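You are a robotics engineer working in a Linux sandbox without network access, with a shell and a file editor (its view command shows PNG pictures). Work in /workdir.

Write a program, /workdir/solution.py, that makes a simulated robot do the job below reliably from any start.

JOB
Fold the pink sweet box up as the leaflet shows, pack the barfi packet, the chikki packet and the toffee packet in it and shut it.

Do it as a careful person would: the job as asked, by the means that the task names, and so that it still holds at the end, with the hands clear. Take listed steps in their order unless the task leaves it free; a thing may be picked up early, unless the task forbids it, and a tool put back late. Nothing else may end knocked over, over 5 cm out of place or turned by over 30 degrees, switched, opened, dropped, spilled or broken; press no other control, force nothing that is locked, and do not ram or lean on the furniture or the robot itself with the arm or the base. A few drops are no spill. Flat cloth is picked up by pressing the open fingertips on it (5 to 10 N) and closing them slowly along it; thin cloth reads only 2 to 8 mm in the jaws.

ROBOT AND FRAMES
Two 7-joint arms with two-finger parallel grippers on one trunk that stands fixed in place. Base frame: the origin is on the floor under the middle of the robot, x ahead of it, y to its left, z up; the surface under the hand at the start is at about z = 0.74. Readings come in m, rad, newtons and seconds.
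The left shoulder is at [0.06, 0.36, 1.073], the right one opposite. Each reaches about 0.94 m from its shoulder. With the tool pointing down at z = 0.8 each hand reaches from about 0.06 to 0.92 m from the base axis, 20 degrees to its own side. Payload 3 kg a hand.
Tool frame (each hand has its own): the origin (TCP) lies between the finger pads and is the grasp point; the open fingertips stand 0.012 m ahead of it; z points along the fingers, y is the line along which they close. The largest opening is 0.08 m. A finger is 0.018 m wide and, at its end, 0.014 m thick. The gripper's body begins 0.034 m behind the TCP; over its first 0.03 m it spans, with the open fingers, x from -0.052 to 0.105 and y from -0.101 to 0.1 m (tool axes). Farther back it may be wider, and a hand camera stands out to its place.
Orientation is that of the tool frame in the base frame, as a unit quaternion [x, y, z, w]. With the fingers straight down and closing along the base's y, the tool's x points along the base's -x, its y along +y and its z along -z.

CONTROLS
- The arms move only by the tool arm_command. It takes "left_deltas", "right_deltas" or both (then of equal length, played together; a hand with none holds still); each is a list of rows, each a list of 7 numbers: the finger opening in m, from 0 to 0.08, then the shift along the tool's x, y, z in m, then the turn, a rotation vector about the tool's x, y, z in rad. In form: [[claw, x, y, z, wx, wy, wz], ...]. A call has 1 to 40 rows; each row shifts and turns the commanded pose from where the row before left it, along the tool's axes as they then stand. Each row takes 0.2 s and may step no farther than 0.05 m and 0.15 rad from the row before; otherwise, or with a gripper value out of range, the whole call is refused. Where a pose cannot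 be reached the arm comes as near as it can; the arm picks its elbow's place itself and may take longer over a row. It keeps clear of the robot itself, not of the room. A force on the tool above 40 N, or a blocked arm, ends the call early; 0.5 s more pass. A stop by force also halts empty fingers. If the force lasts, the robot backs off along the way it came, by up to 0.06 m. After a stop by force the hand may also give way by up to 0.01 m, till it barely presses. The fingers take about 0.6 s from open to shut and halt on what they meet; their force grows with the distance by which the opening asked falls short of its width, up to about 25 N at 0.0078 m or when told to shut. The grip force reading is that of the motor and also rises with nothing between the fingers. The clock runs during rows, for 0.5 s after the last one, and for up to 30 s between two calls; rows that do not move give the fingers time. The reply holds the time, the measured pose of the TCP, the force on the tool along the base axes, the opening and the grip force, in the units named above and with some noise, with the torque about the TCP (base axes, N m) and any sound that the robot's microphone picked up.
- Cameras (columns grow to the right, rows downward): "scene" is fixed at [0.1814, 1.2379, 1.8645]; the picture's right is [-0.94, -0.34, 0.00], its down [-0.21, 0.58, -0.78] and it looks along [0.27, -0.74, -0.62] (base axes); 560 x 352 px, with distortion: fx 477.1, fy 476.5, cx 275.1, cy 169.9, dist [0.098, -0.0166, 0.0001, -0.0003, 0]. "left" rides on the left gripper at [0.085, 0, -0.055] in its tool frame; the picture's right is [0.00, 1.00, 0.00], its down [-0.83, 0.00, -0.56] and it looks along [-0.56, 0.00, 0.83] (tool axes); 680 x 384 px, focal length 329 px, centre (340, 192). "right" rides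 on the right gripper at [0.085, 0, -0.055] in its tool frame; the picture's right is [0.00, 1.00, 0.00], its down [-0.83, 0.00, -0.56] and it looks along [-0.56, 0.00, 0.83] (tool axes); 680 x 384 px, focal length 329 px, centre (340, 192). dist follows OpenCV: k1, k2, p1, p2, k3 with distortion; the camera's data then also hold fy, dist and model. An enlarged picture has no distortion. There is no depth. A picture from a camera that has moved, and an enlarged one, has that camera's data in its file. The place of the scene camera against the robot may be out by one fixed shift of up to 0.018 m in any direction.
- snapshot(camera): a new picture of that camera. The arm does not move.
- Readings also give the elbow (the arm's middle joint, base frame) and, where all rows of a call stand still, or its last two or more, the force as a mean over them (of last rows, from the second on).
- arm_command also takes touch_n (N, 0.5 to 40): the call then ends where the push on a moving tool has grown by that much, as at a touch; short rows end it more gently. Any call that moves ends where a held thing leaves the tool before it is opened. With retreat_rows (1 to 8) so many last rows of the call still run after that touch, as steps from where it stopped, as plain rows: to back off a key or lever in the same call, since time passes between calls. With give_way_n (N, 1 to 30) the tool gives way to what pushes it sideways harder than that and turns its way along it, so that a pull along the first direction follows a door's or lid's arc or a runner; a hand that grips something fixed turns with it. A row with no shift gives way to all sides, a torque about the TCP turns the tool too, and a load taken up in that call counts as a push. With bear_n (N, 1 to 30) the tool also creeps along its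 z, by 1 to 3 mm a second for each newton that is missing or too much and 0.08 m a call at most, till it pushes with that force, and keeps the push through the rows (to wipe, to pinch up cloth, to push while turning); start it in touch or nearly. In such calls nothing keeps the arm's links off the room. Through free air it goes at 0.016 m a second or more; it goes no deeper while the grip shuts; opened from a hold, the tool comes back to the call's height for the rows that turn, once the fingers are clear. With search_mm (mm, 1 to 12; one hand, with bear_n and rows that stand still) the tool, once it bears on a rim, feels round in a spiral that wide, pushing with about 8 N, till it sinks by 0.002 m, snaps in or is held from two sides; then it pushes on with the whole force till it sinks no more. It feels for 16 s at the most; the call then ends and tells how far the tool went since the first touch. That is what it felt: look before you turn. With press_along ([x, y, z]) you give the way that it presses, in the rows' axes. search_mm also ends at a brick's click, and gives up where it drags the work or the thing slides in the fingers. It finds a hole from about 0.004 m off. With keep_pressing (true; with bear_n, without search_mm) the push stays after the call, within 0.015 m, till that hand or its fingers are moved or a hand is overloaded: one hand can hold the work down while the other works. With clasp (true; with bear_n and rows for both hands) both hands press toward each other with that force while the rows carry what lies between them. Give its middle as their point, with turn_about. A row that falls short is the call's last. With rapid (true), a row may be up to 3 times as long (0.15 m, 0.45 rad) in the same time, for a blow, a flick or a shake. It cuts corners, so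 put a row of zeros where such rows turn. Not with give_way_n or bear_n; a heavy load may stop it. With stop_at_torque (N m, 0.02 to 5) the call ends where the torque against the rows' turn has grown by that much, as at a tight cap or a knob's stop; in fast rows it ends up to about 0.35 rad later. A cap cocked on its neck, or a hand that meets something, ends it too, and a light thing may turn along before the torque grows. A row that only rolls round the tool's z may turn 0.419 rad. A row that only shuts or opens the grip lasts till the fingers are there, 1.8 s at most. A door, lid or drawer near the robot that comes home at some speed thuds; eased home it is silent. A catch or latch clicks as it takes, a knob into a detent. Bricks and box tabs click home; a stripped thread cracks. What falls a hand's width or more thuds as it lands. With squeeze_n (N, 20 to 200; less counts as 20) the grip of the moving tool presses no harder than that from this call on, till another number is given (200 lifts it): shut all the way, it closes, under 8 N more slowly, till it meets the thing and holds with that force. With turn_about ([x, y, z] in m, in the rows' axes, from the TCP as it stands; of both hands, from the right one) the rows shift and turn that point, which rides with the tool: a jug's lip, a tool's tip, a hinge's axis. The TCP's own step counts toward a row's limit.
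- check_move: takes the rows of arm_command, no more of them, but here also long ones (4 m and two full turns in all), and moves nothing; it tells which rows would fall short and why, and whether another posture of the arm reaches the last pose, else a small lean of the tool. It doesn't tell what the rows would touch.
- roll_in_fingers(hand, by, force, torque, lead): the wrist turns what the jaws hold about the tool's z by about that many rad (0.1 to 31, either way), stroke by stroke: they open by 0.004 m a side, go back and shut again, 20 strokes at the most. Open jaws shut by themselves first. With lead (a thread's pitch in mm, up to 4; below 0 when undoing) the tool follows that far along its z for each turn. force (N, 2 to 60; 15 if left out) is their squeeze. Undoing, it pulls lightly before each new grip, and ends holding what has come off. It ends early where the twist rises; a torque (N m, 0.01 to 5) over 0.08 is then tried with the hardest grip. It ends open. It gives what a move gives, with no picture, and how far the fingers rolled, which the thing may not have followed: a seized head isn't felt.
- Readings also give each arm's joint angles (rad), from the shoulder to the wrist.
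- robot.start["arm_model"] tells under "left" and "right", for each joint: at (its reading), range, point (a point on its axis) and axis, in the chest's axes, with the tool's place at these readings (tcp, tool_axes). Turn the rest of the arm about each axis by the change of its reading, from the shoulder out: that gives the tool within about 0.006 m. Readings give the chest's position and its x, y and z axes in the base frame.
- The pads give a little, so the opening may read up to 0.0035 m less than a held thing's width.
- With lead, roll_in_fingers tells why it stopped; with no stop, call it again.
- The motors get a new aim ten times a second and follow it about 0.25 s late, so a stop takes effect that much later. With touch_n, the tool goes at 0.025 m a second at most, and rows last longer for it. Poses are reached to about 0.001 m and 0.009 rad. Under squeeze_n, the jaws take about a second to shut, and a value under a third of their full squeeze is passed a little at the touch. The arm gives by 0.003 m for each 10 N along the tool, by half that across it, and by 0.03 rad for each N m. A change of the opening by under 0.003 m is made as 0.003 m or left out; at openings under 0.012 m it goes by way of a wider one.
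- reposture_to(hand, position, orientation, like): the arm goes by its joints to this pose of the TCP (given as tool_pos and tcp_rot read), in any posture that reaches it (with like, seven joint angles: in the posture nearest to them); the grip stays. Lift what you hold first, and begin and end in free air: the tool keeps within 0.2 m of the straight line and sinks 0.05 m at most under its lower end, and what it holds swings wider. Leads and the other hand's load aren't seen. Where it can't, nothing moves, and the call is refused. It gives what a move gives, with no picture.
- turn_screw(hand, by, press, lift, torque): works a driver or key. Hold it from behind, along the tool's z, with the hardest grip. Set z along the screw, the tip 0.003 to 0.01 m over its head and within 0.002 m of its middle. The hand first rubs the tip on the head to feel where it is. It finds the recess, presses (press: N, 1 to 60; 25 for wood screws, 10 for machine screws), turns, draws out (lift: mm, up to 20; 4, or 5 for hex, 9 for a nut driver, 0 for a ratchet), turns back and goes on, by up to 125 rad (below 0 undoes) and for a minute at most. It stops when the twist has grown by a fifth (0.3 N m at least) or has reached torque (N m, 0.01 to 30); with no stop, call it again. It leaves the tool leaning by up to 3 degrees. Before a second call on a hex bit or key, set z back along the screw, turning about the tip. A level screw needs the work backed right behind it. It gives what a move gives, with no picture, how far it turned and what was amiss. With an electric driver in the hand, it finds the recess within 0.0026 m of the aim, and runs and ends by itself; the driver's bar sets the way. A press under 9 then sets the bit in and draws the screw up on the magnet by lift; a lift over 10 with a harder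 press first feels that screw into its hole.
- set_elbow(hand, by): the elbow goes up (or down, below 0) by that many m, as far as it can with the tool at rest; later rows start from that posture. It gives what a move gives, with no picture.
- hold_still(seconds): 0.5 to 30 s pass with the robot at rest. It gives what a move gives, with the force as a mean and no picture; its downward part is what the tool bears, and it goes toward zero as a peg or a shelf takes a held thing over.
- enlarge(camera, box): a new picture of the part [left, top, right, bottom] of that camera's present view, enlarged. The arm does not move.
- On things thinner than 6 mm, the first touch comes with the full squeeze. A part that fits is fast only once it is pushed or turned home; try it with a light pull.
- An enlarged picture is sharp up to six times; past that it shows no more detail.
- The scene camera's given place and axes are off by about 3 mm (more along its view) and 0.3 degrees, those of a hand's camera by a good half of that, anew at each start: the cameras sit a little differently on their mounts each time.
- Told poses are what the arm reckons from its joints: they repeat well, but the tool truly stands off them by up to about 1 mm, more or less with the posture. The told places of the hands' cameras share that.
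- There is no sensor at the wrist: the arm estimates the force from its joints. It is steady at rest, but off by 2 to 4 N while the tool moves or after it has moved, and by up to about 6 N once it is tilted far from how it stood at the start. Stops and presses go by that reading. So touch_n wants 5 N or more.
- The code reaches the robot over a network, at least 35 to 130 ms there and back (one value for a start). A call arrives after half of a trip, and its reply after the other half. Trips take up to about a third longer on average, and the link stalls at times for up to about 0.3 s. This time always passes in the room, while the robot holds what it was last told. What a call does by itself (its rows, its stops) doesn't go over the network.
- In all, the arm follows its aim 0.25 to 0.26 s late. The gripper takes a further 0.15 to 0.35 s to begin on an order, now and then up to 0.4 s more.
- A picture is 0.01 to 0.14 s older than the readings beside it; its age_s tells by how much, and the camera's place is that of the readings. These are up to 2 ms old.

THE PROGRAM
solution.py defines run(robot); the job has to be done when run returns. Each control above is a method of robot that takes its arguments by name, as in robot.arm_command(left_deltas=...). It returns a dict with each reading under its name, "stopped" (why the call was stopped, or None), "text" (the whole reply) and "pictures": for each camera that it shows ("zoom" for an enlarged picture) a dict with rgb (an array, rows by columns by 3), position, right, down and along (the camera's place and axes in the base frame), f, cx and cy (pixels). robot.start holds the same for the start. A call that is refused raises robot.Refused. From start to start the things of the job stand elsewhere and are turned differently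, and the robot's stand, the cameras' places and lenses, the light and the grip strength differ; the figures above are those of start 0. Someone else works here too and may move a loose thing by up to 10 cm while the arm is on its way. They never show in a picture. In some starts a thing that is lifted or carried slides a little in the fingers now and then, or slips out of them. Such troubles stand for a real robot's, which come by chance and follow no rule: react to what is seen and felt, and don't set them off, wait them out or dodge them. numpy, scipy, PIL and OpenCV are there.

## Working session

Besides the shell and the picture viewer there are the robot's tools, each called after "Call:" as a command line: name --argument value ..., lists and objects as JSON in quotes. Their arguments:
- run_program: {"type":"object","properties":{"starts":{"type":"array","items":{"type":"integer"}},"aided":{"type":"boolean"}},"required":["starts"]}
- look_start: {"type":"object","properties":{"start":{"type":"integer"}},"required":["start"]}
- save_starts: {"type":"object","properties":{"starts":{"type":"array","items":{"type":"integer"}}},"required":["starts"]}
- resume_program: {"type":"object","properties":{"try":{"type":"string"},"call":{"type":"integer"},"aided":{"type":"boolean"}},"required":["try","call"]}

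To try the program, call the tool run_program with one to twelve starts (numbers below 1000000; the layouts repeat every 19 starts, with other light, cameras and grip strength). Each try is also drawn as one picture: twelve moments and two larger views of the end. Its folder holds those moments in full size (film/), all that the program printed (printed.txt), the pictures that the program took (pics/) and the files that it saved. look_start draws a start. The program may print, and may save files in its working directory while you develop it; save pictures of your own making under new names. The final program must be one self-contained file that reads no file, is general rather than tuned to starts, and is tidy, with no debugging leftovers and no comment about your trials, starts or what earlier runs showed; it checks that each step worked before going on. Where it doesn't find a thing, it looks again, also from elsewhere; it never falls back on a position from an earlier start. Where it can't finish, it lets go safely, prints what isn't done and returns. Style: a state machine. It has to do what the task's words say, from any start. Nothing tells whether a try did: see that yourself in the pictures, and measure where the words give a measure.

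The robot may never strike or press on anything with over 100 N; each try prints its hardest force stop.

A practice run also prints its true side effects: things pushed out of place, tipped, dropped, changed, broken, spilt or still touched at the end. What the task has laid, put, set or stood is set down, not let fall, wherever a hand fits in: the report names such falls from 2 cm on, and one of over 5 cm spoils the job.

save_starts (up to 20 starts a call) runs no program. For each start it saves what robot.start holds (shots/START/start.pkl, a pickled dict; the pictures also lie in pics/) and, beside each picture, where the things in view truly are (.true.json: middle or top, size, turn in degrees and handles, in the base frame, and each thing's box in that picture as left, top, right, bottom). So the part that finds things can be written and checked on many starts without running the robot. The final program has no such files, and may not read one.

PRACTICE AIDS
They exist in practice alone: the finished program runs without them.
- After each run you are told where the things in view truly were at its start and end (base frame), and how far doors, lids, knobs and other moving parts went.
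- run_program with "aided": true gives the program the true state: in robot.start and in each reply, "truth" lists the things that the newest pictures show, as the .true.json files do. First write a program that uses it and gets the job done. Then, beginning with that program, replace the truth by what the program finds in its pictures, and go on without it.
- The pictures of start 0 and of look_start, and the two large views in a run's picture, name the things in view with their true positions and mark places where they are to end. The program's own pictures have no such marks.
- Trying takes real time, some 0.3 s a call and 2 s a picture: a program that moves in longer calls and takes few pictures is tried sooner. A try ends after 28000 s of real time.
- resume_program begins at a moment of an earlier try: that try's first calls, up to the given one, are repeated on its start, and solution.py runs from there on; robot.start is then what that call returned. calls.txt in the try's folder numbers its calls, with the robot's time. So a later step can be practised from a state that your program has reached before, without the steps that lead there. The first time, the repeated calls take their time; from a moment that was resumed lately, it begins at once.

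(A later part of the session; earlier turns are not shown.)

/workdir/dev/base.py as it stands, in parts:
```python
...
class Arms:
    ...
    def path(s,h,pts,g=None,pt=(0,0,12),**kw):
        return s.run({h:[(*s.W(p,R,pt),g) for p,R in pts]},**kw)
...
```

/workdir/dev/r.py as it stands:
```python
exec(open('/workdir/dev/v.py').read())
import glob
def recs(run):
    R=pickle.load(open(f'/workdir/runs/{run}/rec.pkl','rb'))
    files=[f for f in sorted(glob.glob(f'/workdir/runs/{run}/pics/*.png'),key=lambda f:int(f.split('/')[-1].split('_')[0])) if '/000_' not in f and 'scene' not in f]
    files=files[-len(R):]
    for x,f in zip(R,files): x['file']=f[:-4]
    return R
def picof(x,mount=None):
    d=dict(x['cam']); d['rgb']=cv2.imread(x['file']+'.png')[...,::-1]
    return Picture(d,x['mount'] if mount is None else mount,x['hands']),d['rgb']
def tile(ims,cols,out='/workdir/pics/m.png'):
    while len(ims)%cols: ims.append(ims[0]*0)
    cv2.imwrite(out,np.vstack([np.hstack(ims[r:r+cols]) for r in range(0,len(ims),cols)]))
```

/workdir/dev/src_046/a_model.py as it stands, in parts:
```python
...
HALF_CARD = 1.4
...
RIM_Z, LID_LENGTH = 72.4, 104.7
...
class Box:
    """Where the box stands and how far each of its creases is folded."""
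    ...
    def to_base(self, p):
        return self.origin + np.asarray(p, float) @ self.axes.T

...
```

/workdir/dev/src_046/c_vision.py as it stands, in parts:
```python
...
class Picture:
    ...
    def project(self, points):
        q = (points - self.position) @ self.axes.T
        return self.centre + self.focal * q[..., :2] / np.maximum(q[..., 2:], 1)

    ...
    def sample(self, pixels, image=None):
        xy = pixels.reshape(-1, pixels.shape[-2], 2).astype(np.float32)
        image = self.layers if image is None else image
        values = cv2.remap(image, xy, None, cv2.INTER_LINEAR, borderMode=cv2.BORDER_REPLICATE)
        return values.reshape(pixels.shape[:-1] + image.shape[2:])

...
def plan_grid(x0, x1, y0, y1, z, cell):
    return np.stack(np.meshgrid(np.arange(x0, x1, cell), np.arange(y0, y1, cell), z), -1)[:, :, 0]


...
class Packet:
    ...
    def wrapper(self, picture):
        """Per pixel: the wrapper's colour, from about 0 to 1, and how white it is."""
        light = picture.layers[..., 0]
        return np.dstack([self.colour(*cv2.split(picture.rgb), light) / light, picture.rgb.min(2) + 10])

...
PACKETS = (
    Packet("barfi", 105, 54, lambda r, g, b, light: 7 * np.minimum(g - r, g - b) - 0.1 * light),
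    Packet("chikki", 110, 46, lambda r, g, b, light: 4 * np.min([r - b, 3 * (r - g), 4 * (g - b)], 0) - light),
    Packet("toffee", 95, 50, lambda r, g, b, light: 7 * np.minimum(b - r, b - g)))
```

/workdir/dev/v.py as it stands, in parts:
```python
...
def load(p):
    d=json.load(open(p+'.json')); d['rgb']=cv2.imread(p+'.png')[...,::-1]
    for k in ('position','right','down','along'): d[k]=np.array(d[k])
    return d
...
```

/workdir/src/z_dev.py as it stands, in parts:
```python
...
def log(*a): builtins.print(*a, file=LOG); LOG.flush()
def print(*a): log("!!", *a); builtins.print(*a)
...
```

```bash
cd /workdir && sed -n '/== pack the barfi/,/== tuck/p' runs/046_start7/moves.txt | cut -d'|' -f1 | sed -E 's/ [A-Za-z]+=[-0-9.]+//g' | cut -c1-120 | head -120
```

```text
== pack the barfi packet
#411 672.9 r[-54.3 -28.1  45.2] F[-0.6  1.7  2.3] g2.8  true[-0.  -2.3] -0.1 
#412 674.0 r[-55.3 -29.1  43.3] F[-0.5  0.7  2.2] g29.8  true[ 0.  -2.6] -0.2 
#413 676.0 r[-54.9 -29.5 179.2] F[ 0.6 -0.1  0.5] g29.8  true[ 0.1 -2.7] -0.3 
#414 678.1 r[ -50.1 -178.8  209.2] F[0.  0.5 1. ] g29.8  true[-0.1 -2.6] -0.1 
#415 679.3 r[   9.3 -199.2  229. ] F[-0.4  1.1  0.6] g79.8  true[-0.1 -2.6] -0.1 
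#416 680.8 r[   9.1 -199.2  229.1] F[-0.6  1.1  0.7] g79.8  true[-0.1 -2.6] -0.1 
#417 681.8 l[ 11.6 259.6 229.7] F[-1.  -0.9  0.4] g79.8  true[-0.  -2.7] -0.1 
#418 684.9 r[ -25.4 -444.7  319.3] F[-0.1  0.8  1.8] g79.8  true[ 0.1 -2.7] -0.2 
#420 687.1 r[  43.4 -448.2  168.6] F[-0.6  0.6  1.1] g79.8  true[ 0.1 -2.7] -0.2 
#422 688.7 r[  32.5 -453.2   65.7] F[-0.2  0.4  1.5] g75.8  true[ 0.1 -2.7] -0.2 
#424 690.0 r[  32.9 -452.8   28.6] F[0.8 0.2 1. ] g75.8  true[ 0.1 -2.7] -0.2 
#425 692.7 r[  33.1 -453.4   12.4] F[-0.3  1.2  1.9] g75.8 touch true[ 0.1 -2.7] -0.2 
#426 693.9 r[  32.8 -453.1   18.7] F[1.  1.7 0.2] g75.8  true[ 0.1 -2.7] -0.2 
#427 696.1 r[  32.7 -453.    18.9] F[0.6 1.8 0.4] g52.8  true[ 0.1 -2.7] -0.2 
#428 697.9 r[  32.4 -453.2  129.9] F[-0.6 -0.1  0.1] g52.6  true[ 0.1 -2.7] -0.2 
#429 702.1 r[ -29.5 -189.9  149.6] F[-0.3 -0.4 -1.1] g52.6  true[ 0.1 -2.7] -0.3 
#430 703.8 l[ 10.9 201.2 229.1] F[-1.4 -0.7  1.5] g79.8  true[ 0.  -2.6] -0.1 
#432 705.8 r[ -7.7 -41.9 150.5] F[-1.  -0.5 -0.4] g52.6  true[ 0.1 -1.8] -0.1 
#433 707.6 r[ -0.1 -41.8  85.1] F[-0.2  1.3 -0.4] g52.6  true[ 0.2 -1.8] -0.2 
#434 710.5 r[  5.4 -42.1  40.3] F[0.  0.2 0.2] g52.6  true[ 0.2 -1.8] -0.2 
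#435 711.9 r[  4.9 -42.3  40.6] F[0.2 0.5 1.1] g58.6  true[-1.5 -1.8] -0.2 
#437 715.0 r[-10.4 -42.5 169.8] F[1.5 1.  0.6] g58.6  true[-1.5 -1.8] -0.2 
#438 716.5 l[ 10.5 200.  229.3] F[-1.1 -0.6  1. ] g79.8  true[-1.5 -1.8] -0.2 
#440 720.3 r[ 34.4  -0.1 178.2] F[-1.5  0.5  1.5] g79.6  true[-0.8 -1.8] -0.1 
== pack the chikki packet
#442 723.8 r[   9.  -200.   229.2] F[-1.5  2.8  1.2] g79.6  true[-1.  -1.8] -0.1 
#443 724.7 l[  9.7 260.1 229.4] F[-1.7 -0.4  1.1] g79.8  true[-1.  -1.8] -0.1 
#444 728.1 r[ -21.9 -444.1  319.5] F[-0.7  1.7  0.4] g79.6  true[-0.9 -1.8] -0.1 
#446 730.4 r[  85.4 -524.3  167.9] F[-0.5  0.4  1.5] g79.6  true[-0.9 -1.8] -0.1 
#448 732.3 r[  36.8 -547.8   67.3] F[-0.2  0.5  1.3] g68.4  true[-0.9 -1.8] -0.1 
#450 733.6 r[  36.7 -547.5   30.2] F[-1.3  0.4  1.3] g68.4  true[-0.9 -1.8] -0.1 
#451 736.8 r[  36.8 -547.1   10. ] F[-0.9  0.8  1.7] g68.4 touch true[-0.9 -1.8] -0.1 
#452 738.0 r[  36.7 -546.9   16. ] F[-0.8  0.8  1. ] g68.4  true[-0.9 -1.8] -0.1 
#453 740.1 r[  36.7 -546.9   16.1] F[-0.2  0.1  0.7] g44.8  true[-0.9 -1.8] -0.1 
#454 741.9 r[  36.8 -547.3  130.5] F[-1.4  0.6 -0.3] g44.8  true[-0.9 -1.8] -0.1 
#455 744.6 r[  -4.2 -326.8  142. ] F[-1.   1.8  0.5] g32.0 touch true[-1.  -1.8] -0.1 
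#456 745.6 l[  9.6 199.6 229.2] F[-1.5  1.6  0.6] g79.8  true[-1.  -1.8] -0.1 
#457 746.6 r[  -4.  -327.   141.9] F[-0.7  1.4  1. ] g24.0  true[-1.  -1.8] -0.1 
#458 748.2 r[ -10.3 -328.7  211.9] F[0.4 1.4 0. ] g24.0  true[-0.9 -1.8] -0.0 
#459 749.3 r[ -10.  -329.   260.1] F[0.4 1.3 1. ] g24.0  true[-0.9 -1.8] -0.1 
#460 751.3 r[ -10.2 -389.4  319.8] F[0.  1.  0.2] g24.0  true[-0.9 -1.8] -0.1 
#461 754.5 r[   9.2 -200.1  229.5] F[-1.   0.6  0.3] g80.0  true[-1.  -1.8] -0.1 
#462 755.3 l[  9.8 200.3 229.5] F[-1.4  0.   0. ] g79.8  true[-1.  -1.8] -0.1 
#464 759.6 r[ 33.5   0.4 194.1] F[-0.6  0.4  1.2] g80.0  true[-0.7 -1.5] -0.0 
#466 763.3 r[   9.7 -199.2  230. ] F[-0.2  1.1 -0.1] g80.0  true[-0.9 -1.5] -0.0 
#467 764.2 l[  9.  260.3 230. ] F[-0.6 -0.5  1.1] g79.8  true[-0.9 -1.6] -0.0 
#468 768.3 r[ -20.8 -443.2  318.1] F[-1.   0.7  1.6] g80.0  true[-0.7 -1.5] -0.0 
#470 770.4 r[  70.  -293.9  318.4] F[-1.1  0.7  1.3] g80.0  true[-0.7 -1.6] 0.0 
#472 773.3 r[  50.  -385.7  166.2] F[-2.2  1.6 -0.3] g80.0  true[-0.9 -1.5] -0.0 
#474 776.0 r[   3.4 -358.1   61.9] F[-0.3  0.6  0.7] g68.0  true[-0.9 -1.5] -0.0 
#476 777.2 r[   3.4 -358.1   24.6] F[-1.4  0.8  1.1] g68.0  true[-0.9 -1.5] -0.0 
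#477 780.8 r[   3.6 -358.     0.2] F[-0.5  0.4  1.2] g68.0 touch true[-0.9 -1.5] -0.0 
#478 782.0 r[   3.6 -358.2    6.4] F[0.4 0.2 0.8] g68.0  true[-0.9 -1.5] -0.0 
#479 784.4 r[   3.6 -358.2    6.4] F[0.4 0.4 0.8] g45.2  true[-0.9 -1.5] -0.0 
#480 786.3 r[   3.5 -358.6  130.9] F[-1.   0.4 -0.1] g45.2  true[-0.9 -1.5] -0.0 
#481 788.7 r[ -30.3 -188.9  149.7] F[ 0.9  0.1 -0.9] g45.2  true[-0.7 -1.5] -0.0 
#482 789.6 l[  8.8 200.5 229.6] F[ 0.1 -0.6  1.2] g79.8  true[-0.8 -1.5] 0.0 
#484 792.0 r[ -7.4   0.9 143.8] F[-0.4  0.4  0.3] g45.2  true[-0.8 -1.6] -0.0 
#485 793.8 r[-0.4 -0.5 80.4] F[-0.6  0.  -0.9] g45.2  true[-0.8 -1.6] -0.1 
#486 796.7 r[ 5.5 -0.3 35.8] F[-0.7  1.4  0. ] g45.2  true[-0.9 -1.6] -0.0 
#487 798.1 r[ 5.3 -0.1 35.7] F[-0.7  2.1  0.4] g51.2  true[-0.9 -1.6] -0.0 
#489 801.2 r[-10.   -0.6 165.5] F[-0.1  1.4 -0.6] g51.2  true[-0.7 -1.5] -0.1 
#490 801.9 l[  9.5 200.1 230. ] F[-0.  -1.4  1.8] g79.8  true[-0.7 -1.5] -0.1 
#492 806.4 r[ 34.6  -1.2 193.1] F[-1.2  2.   1.8] g80.0  true[-0.7 -2.2] -0.1 
== pack the toffee packet
#494 810.0 r[   9.4 -200.6  230.3] F[0.  1.4 0.5] g80.0  true[-0.9 -2.2] -0.1 
#495 811.0 l[  9.3 259.7 230.3] F[-1.1 -0.5  1. ] g79.8  true[-0.9 -2.3] -0.1 
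#496 814.2 r[ -21.9 -444.6  319.4] F[-0.4  0.9  0.4] g80.0  true[-0.8 -2.2] -0.1 
#498 817.7 r[ 122.4 -598.7  170.2] F[-1.4  1.   0.3] g80.0  true[-0.8 -2.2] -0.1 
#500 819.5 r[  74.1 -623.7   69.9] F[-1.5  0.4  1.4] g72.0  true[-0.8 -2.2] -0.1 
#502 820.8 r[  74.1 -623.2   32.5] F[-0.5  0.7  0.9] g72.0  true[-0.8 -2.2] -0.1 
#503 824.3 r[  74.3 -623.4    9.9] F[-0.4  1.3  0.2] g72.0 touch true[-0.8 -2.2] -0.1 
#504 825.6 r[  74.5 -623.3   16.6] F[ 0.2  0.4 -0.1] g72.0  true[-0.8 -2.2] -0.1 
#505 827.8 r[  74.5 -623.3   16.6] F[ 0.   0.2 -0.1] g48.6  true[-0.8 -2.2] -0.1 
#506 829.7 r[  74.2 -622.6  129.6] F[-0.3  1.3 -0.3] g48.4  true[-0.8 -2.2] -0.1 
#507 831.1 r[  51.3 -525.1  134.5] F[-1.1  0.8  0.5] g35.8 touch true[-0.8 -2.2] -0.1 
#508 832.1 l[  9.6 200.2 229.1] F[-0.7  1.   0.5] g79.8  true[-0.8 -2.2] -0.1 
#509 833.3 r[  51.1 -525.1  134.3] F[-0.6  1.1  1.2] g27.8  true[-0.8 -2.2] -0.1 
#510 835.0 r[  50.5 -526.4  204.3] F[-1.   1.7 -0.4] g27.8  true[-0.8 -2.2] -0.1 
#511 836.3 r[  49.7 -526.6  260.2] F[-0.7  1.2 -0.8] g27.8  true[-0.8 -2.2] -0.1 
#512 839.5 r[  10.  -199.8  230. ] F[-0.1  0.9  0.8] g80.0  true[-0.9 -2.2] -0.1 
#513 840.2 l[  9.6 200.4 229.4] F[-0.9  0.2  1.1] g79.8  true[-0.9 -2.2] -0.1 
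#515 844.0 r[ 32.8  -0.5 209.5] F[ 0.8  0.9 -0.3] g80.0  true[-0.8 -1.6] -0.0 
#517 847.6 r[   9.1 -200.3  229.4] F[0.2 0.5 1. ] g80.0  true[-1.  -1.6] -0.0 
#518 848.6 l[  8.8 260.8 230.4] F[-0.7 -0.8  1.6] g79.8  true[-1.  -1.6] -0.0 
#519 851.8 r[ -22.2 -444.1  317.8] F[ 0.5 -0.2  1.6] g80.0  true[-0.8 -1.6] -0.1 
#521 854.3 r[ 112.9 -555.1  167.9] F[1.  1.3 0.7] g80.0  true[-0.8 -1.6] -0.1 
#523 856.1 r[  61.1 -563.    65.8] F[-0.9  0.8  1.3] g72.2  true[-0.8 -1.6] -0.1 
#525 857.4 r[  60.7 -562.8   29. ] F[-0.4  1.2  0.7] g72.2  true[-0.8 -1.6] -0.1 
#526 860.4 r[  61.1 -563.2   10.1] F[-0.7 -0.1  1.5] g72.2 touch true[-0.8 -1.6] -0.1 
#527 861.7 r[  61.1 -562.9   16.6] F[-0.8  1.2  0.7] g72.2  true[-0.8 -1.6] -0.1 
#528 863.9 r[  61.1 -562.9   16.7] F[-0.7  1.2  0.8] g48.6  true[-0.8 -1.6] -0.1 
#529 865.4 r[  61.  -562.8  102.8] F[-1.   0.8  0.1] g36.8 touch true[-0.8 -1.6] -0.1 
#530 866.5 l[  9.7 199.8 230. ] F[-0.5  0.3  1.3] g79.8  true[-0.8 -1.6] -0.1 
#531 867.7 r[  60.8 -563.   103. ] F[-1.   0.6  0.1] g27.8  true[-0.8 -1.6] -0.1 
#532 869.3 r[  60.8 -562.9  172.2] F[-0.8  0.5 -0.2] g27.8  true[-0.8 -1.6] -0.1 
#533 871.0 r[  60.4 -562.6  261. ] F[-0.5  1.9 -0.4] g27.8  true[-0.8 -1.6] -0.1 
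#534 873.8 r[   9.4 -199.9  229.3] F[-0.6  1.6  1.6] g80.0  true[-1.  -1.6] -0.0 
#535 874.5 l[  9.6 200.6 229.7] F[-0.9  0.4  1.3] g79.8  true[-1.  -1.6] -0.0 
#537 878.5 r[ 33.1  -2.2 209.5] F[0.5 1.1 0.2] g80.0  true[-0.8 -1.6] -0.0 
#539 882.4 r[  10.4 -200.   230.3] F[-0.3  1.3  0.3] g80.0  true[-1.  -1.6] -0.0 
#540 883.3 l[  9.5 260.4 230.4] F[-1.1 -0.4  1.6] g79.8  true[-1.  -1.6] -0.0 
#541 886.6 r[ -20.9 -443.8  320.2] F[-0.4  1.4  0.7] g80.0  true[-0.9 -1.6] -0.1 
#543 889.7 r[ 113.5 -555.   170.7] F[-1.5  0.4  1.3] g80.0  true[-0.9 -1.6] -0.1 
#545 892.5 r[  61.1 -564.2   68.6] F[-1.1  0.8  0.4] g72.0  true[-0.9 -1.6] -0.1 
#547 893.7 r[  60.6 -564.2   30.5] F[-1.   0.8 -0.4] g72.0  true[-0.9 -1.6] -0.1 
#548 897.0 r[  61.2 -564.7   10.1] F[-1.4  0.3  1.7] g72.0 touch true[-0.9 -1.6] -0.1 
#549 898.2 r[  61.1 -564.3   16.3] F[ 0.1  0.5 -1.1] g72.0  true[-0.9 -1.6] -0.1 
#550 900.3 r[  61.  -564.2   16.4] F[ 0.1  0.6 -1.1] g48.6  true[-0.9 -1.6] -0.1 
#551 902.3 r[  60.8 -564.3  130. ] F[-0.6  0.5 -1.2] g48.6  true[-0.9 -1.6] -0.1 
#552 906.4 r[ -28.8 -191.   149.2] F[-1.2  0.3  0.2] g48.6  true[-0.8 -1.6] -0.0 
#553 907.4 l[  9.7 200.6 229.5] F[-0.1  0.6  0.4] g79.8  true[-0.9 -1.5] -0.0 
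#555 909.9 r[ -7.3  -0.1 151.7] F[-0.4  1.  -0.2] g48.6  true[-0.4 -1.1] 0.0 
#556 912.4 r[-0.1  0.4 87.7] F[-0.8  1.6 -0.2] g48.6  true[-0.4 -1.1] -0.0 
#557 915.7 r[ 4.5  0.6 44. ] F[ 0.3 -0.3  1.2] g48.6 touch true[-0.5 -1.1] 0.0 
#558 917.1 r[ 4.5  0.6 43.9] F[ 0.  -0.6  0.7] g54.6  true[-0.5 -1.1] 0.0 
#560 920.2 r[-10.4  -0.7 171.7] F[-0.3  1.2 -0.9] g54.6  true[-0.4 -1. ] 0.0 
#561 921.0 l[  9.6 200.8 229.6] F[ 0.1 -0.4  0.1] g79.8  true[-0.4 -1. ] 0.0 
#563 925.3 r[ 33.2  -1.5 210. ] F[-0.2  2.4  1.6] g79.6  true[-0.6 -2.1] -0.1 
```

```bash
cd /workdir && python3 - <<'E'
import json,glob
for s in range(19):
    T={}
    for f in glob.glob(f'shots/{s}/pics/*.true.json')+glob.glob(f'shots/{s}/*.true.json'):
        d=json.load(open(f)); d=d if isinstance(d,list) else d.get('things',d)
        for t in d:
            if not t['name'].startswith('pink'): T[t['name']]=t
    print(s,' '.join(f"{n.split()[0][:6]}({t['centre'][0]*1000:.0f},{t['centre'][1]*1000:.0f},{t.get('yaw',0):.0f})" for n,t in T.items() if 'centre' in t))
print({n:t.get('size') for n,t in T.items()})
E
python3 - <<'E'
import cv2,numpy as np
a=[cv2.imread(f'/workdir/runs/046_start2/pics/{n}_right.png') for n in (494,496,498,509)]
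cv2.imwrite('/workdir/pics/m.png',np.vstack([np.hstack(a[:2]),np.hstack(a[2:])]))
E
```

```text
0 barfi(665,-184,156) chikki(631,-262,156) toffee(596,-340,156)
1 barfi(475,-241,-129) chikki(541,-295,-129) toffee(607,-348,-129) sweets(541,-295,-129)
2 barfi(737,-143,172) chikki(726,-227,172) toffee(714,-311,172)
3 barfi(584,-203,-175) chikki(592,-288,-175) toffee(599,-372,-175) sweets(592,-288,-175) sweet(941,141,-85)
4 barfi(611,-385,11) chikki(595,-302,11) toffee(579,-218,11)
5 barfi(441,-342,-39) chikki(494,-276,-39) toffee(547,-209,-39) sweets(494,-276,-39) sweet(887,59,-104)
6 barfi(692,-379,15) chikki(670,-297,15) toffee(648,-215,15) sweets(670,-297,15)
7 barfi(555,-308,-153) chikki(594,-384,-153) toffee(632,-460,-153) sweets(594,-384,-153)
8 barfi(653,-377,-83) chikki(738,-366,-83) toffee(822,-355,-83)
9 barfi(426,-218,-147) chikki(472,-290,-147) toffee(518,-361,-147) sweets(472,-290,-147) sweet(840,29,-99)
10 barfi(546,-348,-38) chikki(598,-281,-38) toffee(650,-214,-38) sweets(598,-281,-38)
11 barfi(688,-272,96) chikki(603,-281,96) toffee(519,-290,96) sweets(603,-281,96)
12 barfi(682,-280,98) chikki(598,-291,98) toffee(513,-302,98) sweet(894,102,-93) sweets(598,-291,98)
13 barfi(515,-452,-55) chikki(585,-404,-55) toffee(655,-355,-55) sweets(585,-404,-55) sweet(842,-20,-90)
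14 barfi(720,-184,156) chikki(685,-261,156) toffee(650,-339,156) sweets(685,-261,156)
15 barfi(707,-167,177) chikki(702,-252,177) toffee(698,-337,177) sweets(702,-252,177)
16 barfi(586,-140,177) chikki(582,-225,177) toffee(577,-310,177)
17 barfi(490,-208,-139) chikki(545,-272,-139) toffee(601,-336,-139) sweets(545,-272,-139)
18 barfi(475,-304,-114) chikki(553,-338,-114) toffee(631,-372,-114) sweets(553,-338,-114) sweet(942,30,-90)
{'barfi packet': [0.105, 0.054, 0.016], 'chikki packet': [0.11, 0.046, 0.016], 'toffee packet': [0.095, 0.05, 0.016], 'sweets board': [0.15, 0.26, 0.01], 'sweet box leaflet': [0.42, 0.193, 0.265]}
```

View /workdir/pics/m.png

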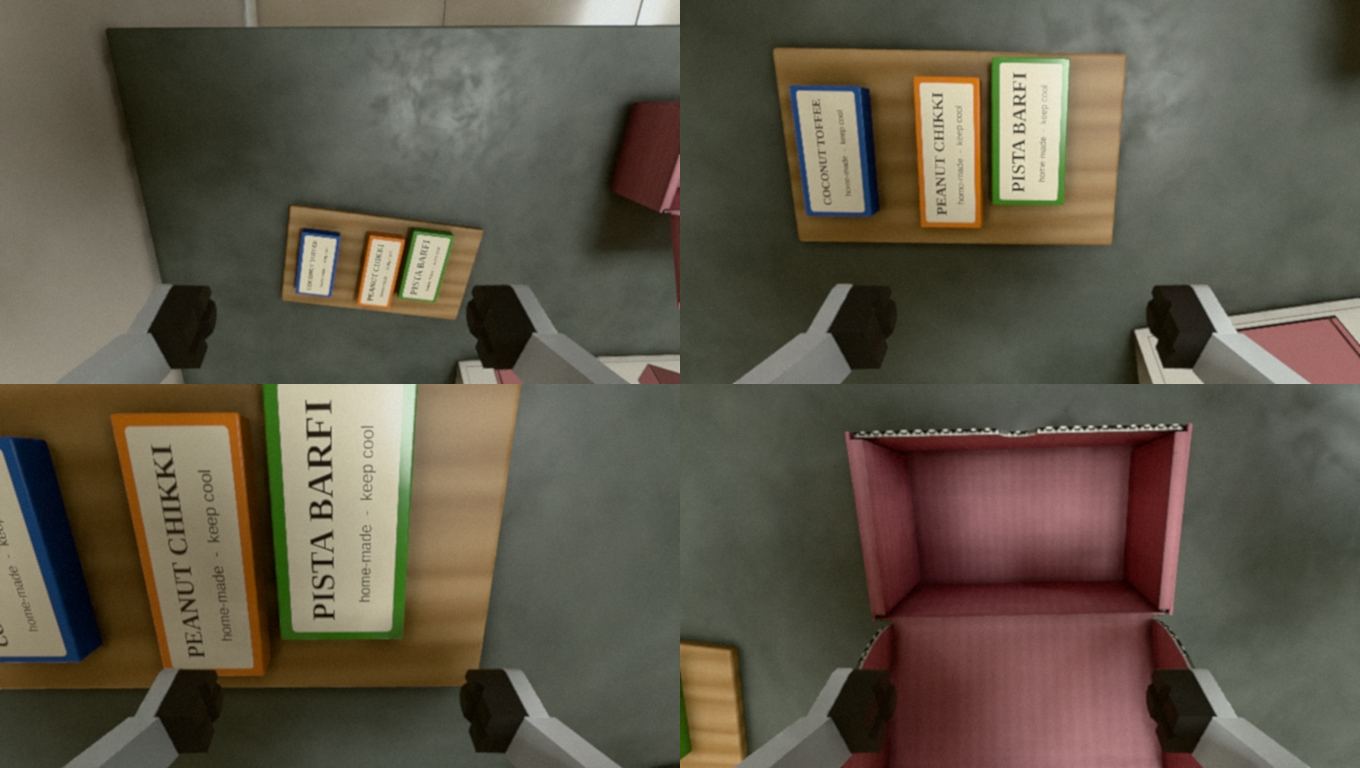

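```bash
cd /workdir && grep -h '^!!' runs/04*/log.txt runs/03*/log.txt | sed -E 's/[0-9.]+/N/g' | cut -c1-150 | sort | uniq -c | sort -rn; ls runs/046_start2; head -c 1500 runs/046_start2/printed.txt; grep -c . runs/046_start2/calls.txt; sed -n 425,434p runs/046_start2/calls.txt | cut -c1-200
```

```text
     12 !! Not done: roll the left wall and what followsN
     11 !! The box is packed and shutN
      6 !! roll the left wall: a move was stopped: stopped in row N (left hand): the held thing left the tool; the commanded pose is now the measured one
      3 !! shut the lid: the fingers did not get round the front wall
      3 !! shut the lid: a move was stopped: stopped in row N (left hand): the force on the tool passed its limit at N N (the readings are from after the stop
      3 !! find the blank: the blank is not to be seen
      2 !! shut the lid: a move was stopped: stopped in row N (left hand): the held thing left the tool; the commanded pose is now the measured one
      2 !! roll the left wall: the fingers did not get round the front wall
      2 !! roll the left wall: a move was stopped: stopped in row N (left hand): the force on the tool passed its limit at N N (the readings are from after th
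      2 !! pack the toffee packet: a move was stopped: stopped in row N (right hand): the held thing left the tool; the commanded pose is now the measured one
      2 !! pack the chikki packet: a move was stopped: stopped in row N (right hand): the held thing left the tool; the commanded pose is now the measured one
      2 !! pack the barfi packet: the fingers did not get round the barfi packet
      2 !! Not done: shut the lid and what followsN
      1 !! tuck the flap in: the front wall is not between the fingers
      1 !! shut the lid: the front wall is not between the fingers
      1 !! pack the chikki packet: a move was stopped: stopped in row N (right hand): the force on the tool passed its limit at N N (the readings are from aft
      1 !! pack the barfi packet: the barfi packet has been moved
      1 !! lift the front wall: a move was stopped: stopped in row N (right hand): the force on the tool passed its limit at N N (the readings are from after 
      1 !! fold the left back ear: a move was stopped: stopped in row N (left hand): the force on the tool passed its limit at N N (the readings are from afte
      1 !! Not done: pack the barfi packet and what followsN
      1 !! Not done: fold the right front ear and what followsN
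      1 !! Not done: fold the front wall and what followsN
      1 !! Not done: find the blank and what followsN
      1 !! Not done: calibrate the cameras and what followsN
calls.txt
film
film.png
log.txt
moves.txt
pics
printed.txt
rec.pkl
solution.py
states.txt
pack the barfi packet: the barfi packet has been moved
pack the barfi packet: the fingers did not get round the barfi packet
pack the barfi packet: the fingers did not get round the barfi packet
Not done: pack the barfi packet and what follows.
464
425 705.0 s snapshot
426 708.1 s arm_command
427 708.2 s snapshot
428 710.0 s arm_command
429 710.1 s snapshot
430 711.5 s arm_command
431 712.7 s arm_command
432 713.7 s arm_command
433 714.7 s arm_command
434 716.4 s arm_command
```

```bash
cd /workdir && cat dev/v.py | head -40; cat dev/t1.py; cat dev/x1.py; grep -n "== " runs/046_start5/log.txt
```

```text
import json,pickle,time,sys
exec(open('/workdir/src/a_model.py').read()+open('/workdir/src/b_arms.py').read()+open('/workdir/src/c_vision.py').read())
np.set_printoptions(suppress=True,precision=2,linewidth=160)
CARD=Card()
def load(p):
    d=json.load(open(p+'.json')); d['rgb']=cv2.imread(p+'.png')[...,::-1]
    for k in ('position','right','down','along'): d[k]=np.array(d[k])
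    return d
def overlay(box,pic,raw,k=2):
    im=cv2.resize(np.ascontiguousarray(raw[...,::-1]),None,fx=k,fy=k,interpolation=cv2.INTER_CUBIC)
    _,_,px,n,w=CARD.outline(box,pic)
    if len(px):
        off,cl=pic.card_edges(px,n,1.5)
        for p,c,ww in zip(px,cl,w): cv2.circle(im,tuple(np.round(((p+.5)*k-.5)*8).astype(int)),10,(0,255,0) if c>.5 else (255,60,0),-1,cv2.LINE_AA,3)
    return im
import sys,time; sys.path[:0]=['dev','.']
from r import *
import solution as S, numpy as np
card=S.Card()
SHAPES=[{"lid":l,"flap":f} for l,f in ((90,88),(60,105),(28,76),(-15,74),(-60,71))]
for run,n in (('041_start1',2),('041_start6',2),('041_start4',5)):
    for x in [x for x in recs(run) if 'out' in x][-n:]:
        p=picof(x)[0]; b=S.Box(*x['box']); b=b.folded({'back':90,'front':90}); t=time.time()
        o,sh=card.locate(b,p,shapes=SHAPES)
        T={t['name'][15:]:t for t in x['truth']}
        print(run,x['call'],round(sh,2),o.origin[:2].round(),round(o.yaw),[round(o.angles[k]) for k in('lid','flap')],'true',[T.get(k,{}).get('now') for k in('lid','tuck flap')],T.get('',{}).get('centre'),round(time.time()-t,1))
TRIES = 1
1:== find the blank #0 t=0
3:== calibrate the cameras #3 t=3
6:== lift the front wall #14 t=24
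10:== fold the front wall #30 t=48
14:== raise the back wall #46 t=80
19:== fold the back wall #82 t=148
23:== fold the right back ear #103 t=198
28:== fold the right front ear #134 t=251
32:== fold the left back ear #149 t=279
37:== fold the left front ear #183 t=336
41:== straighten the back wall #199 t=365
45:== roll the left wall #209 t=378
51:== roll the right wall #259 t=450
58:== fold the right wing #334 t=553
62:== fold the left wing #360 t=594
67:== fold the flap #394 t=647
71:== pack the barfi packet #409 t=676
78:== pack the chikki packet #440 t=722
85:== pack the toffee packet #466 t=766
93:== tuck the flap in #492 t=807
101:== press the lid shut #532 t=877
104:== end #541 t=902
```

```bash
cd /workdir && cat > dev/t3.py <<'E'
import sys; sys.path[:0]=['dev','.']
from r import *
import re
for run in sorted(d.split('/')[-1] for d in glob.glob('runs/04[16]_*')):
    L=open(f'runs/{run}/log.txt').read()
    R={x['call']:x for x in recs(run)}
    for c,name,sh in re.findall(r'look#\d+l[^\n]*\n  fit#(\d+) (\w+) ([\d.]+)',L):
        x=R[int(c)]; pic=picof(x)[0]; box=Box(*x['box'])
        grid=plan_grid(-75,50,-115,115,RIM_Z+HALF_CARD,2)
        inside=(np.abs(grid[...,:2])<(51,85)).all(-1)
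        s=''
        for p in PACKETS:
            v=pic.sample(pic.project(box.to_base(grid)),p.wrapper(pic))[...,0]
            s+=f" | {p.name[:3]} "+' '.join(f"{4*((v>t)&inside).sum()}/{4*((v>t)&~inside).sum()}" for t in (0.1,0.3,0.5))
        print(run,c,name[:3],sh,s)
E
python3 dev/t3.py
```

```text
041_start1 447 bar 0.90  | bar 588/0 488/0 460/0 | chi 68/0 36/0 8/0 | tof 0/0 0/0 0/0
041_start1 466 chi 0.27  | bar 636/0 552/0 472/0 | chi 20/0 0/0 0/0 | tof 0/0 0/0 0/0
041_start1 492 chi 0.82  | bar 80/0 60/0 20/0 | chi 664/0 544/0 480/0 | tof 0/0 0/0 0/0
041_start1 518 tof 0.89  | bar 0/0 0/0 0/0 | chi 76/0 72/0 72/0 | tof 824/0 736/0 648/0
041_start4 451 bar 0.94  | bar 708/0 600/0 520/0 | chi 44/0 12/0 4/0 | tof 0/0 0/0 0/0
041_start4 474 chi 0.13  | bar 716/0 620/0 560/0 | chi 0/0 0/0 0/0 | tof 0/0 0/0 0/0
041_start4 500 chi 0.79  | bar 104/0 68/0 32/0 | chi 692/0 572/0 476/0 | tof 0/0 0/0 0/0
041_start4 526 tof 0.97  | bar 4/0 0/0 0/0 | chi 156/0 152/0 140/0 | tof 996/0 744/0 664/0
041_start6 457 bar 0.92  | bar 708/0 580/0 476/0 | chi 12/0 0/0 0/0 | tof 0/0 0/0 0/0
041_start6 483 chi 0.74  | bar 88/0 36/0 12/0 | chi 716/0 584/0 436/0 | tof 0/0 0/0 0/0
041_start6 509 tof 0.99  | bar 12/0 4/0 0/0 | chi 96/0 76/0 76/0 | tof 1124/0 904/0 680/0
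046_start13 434 bar 0.94  | bar 644/0 596/0 540/0 | chi 72/0 52/0 0/0 | tof 0/0 0/0 0/0
046_start13 460 chi 0.86  | bar 16/0 0/0 0/0 | chi 900/0 716/0 616/0 | tof 0/0 0/0 0/0
046_start13 486 tof 0.95  | bar 0/0 0/0 0/0 | chi 100/0 76/0 72/0 | tof 1052/0 820/0 656/0
046_start2 421 bar 0.01  | bar 0/0 0/0 0/0 | chi 0/0 0/0 0/0 | tof 0/0 0/0 0/0
046_start2 440 bar 0.00  | bar 0/4 0/0 0/0 | chi 0/0 0/0 0/0 | tof 0/0 0/0 0/0
046_start2 459 bar 0.00  | bar 0/0 0/0 0/0 | chi 0/0 0/0 0/0 | tof 0/0 0/0 0/0
046_start3 464 bar 0.90  | bar 732/0 568/0 464/0 | chi 0/0 0/0 0/0 | tof 0/0 0/0 0/0
046_start3 490 chi 0.78  | bar 120/0 112/0 88/0 | chi 776/0 712/0 604/0 | tof 0/0 0/0 0/0
046_start3 516 tof 0.97  | bar 0/0 0/0 0/0 | chi 160/0 152/0 152/0 | tof 1120/0 948/0 816/0
046_start5 440 bar 0.95  | bar 704/0 568/0 488/0 | chi 32/0 8/0 0/0 | tof 0/0 0/0 0/0
046_start5 466 chi 0.85  | bar 40/0 28/0 24/0 | chi 740/0 632/0 504/0 | tof 0/0 0/0 0/0
046_start7 441 bar 0.93  | bar 640/0 536/0 476/0 | chi 0/0 0/0 0/0 | tof 0/0 0/0 0/0
046_start7 465 chi 0.21  | bar 688/0 628/0 520/0 | chi 0/0 0/0 0/0 | tof 0/0 0/0 0/0
046_start7 493 chi 0.74  | bar 64/0 32/0 24/0 | chi 656/0 564/0 452/0 | tof 0/0 0/0 0/0
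046_start7 516 tof 0.00  | bar 56/0 36/0 28/0 | chi 732/0 628/0 436/0 | tof 0/0 0/0 0/0
046_start7 538 tof 0.00  | bar 52/0 28/0 28/0 | chi 700/0 564/0 452/0 | tof 0/0 0/0 0/0
046_start7 564 tof 0.99  | bar 0/0 0/0 0/0 | chi 88/0 76/0 76/0 | tof 1096/0 928/0 684/0
```

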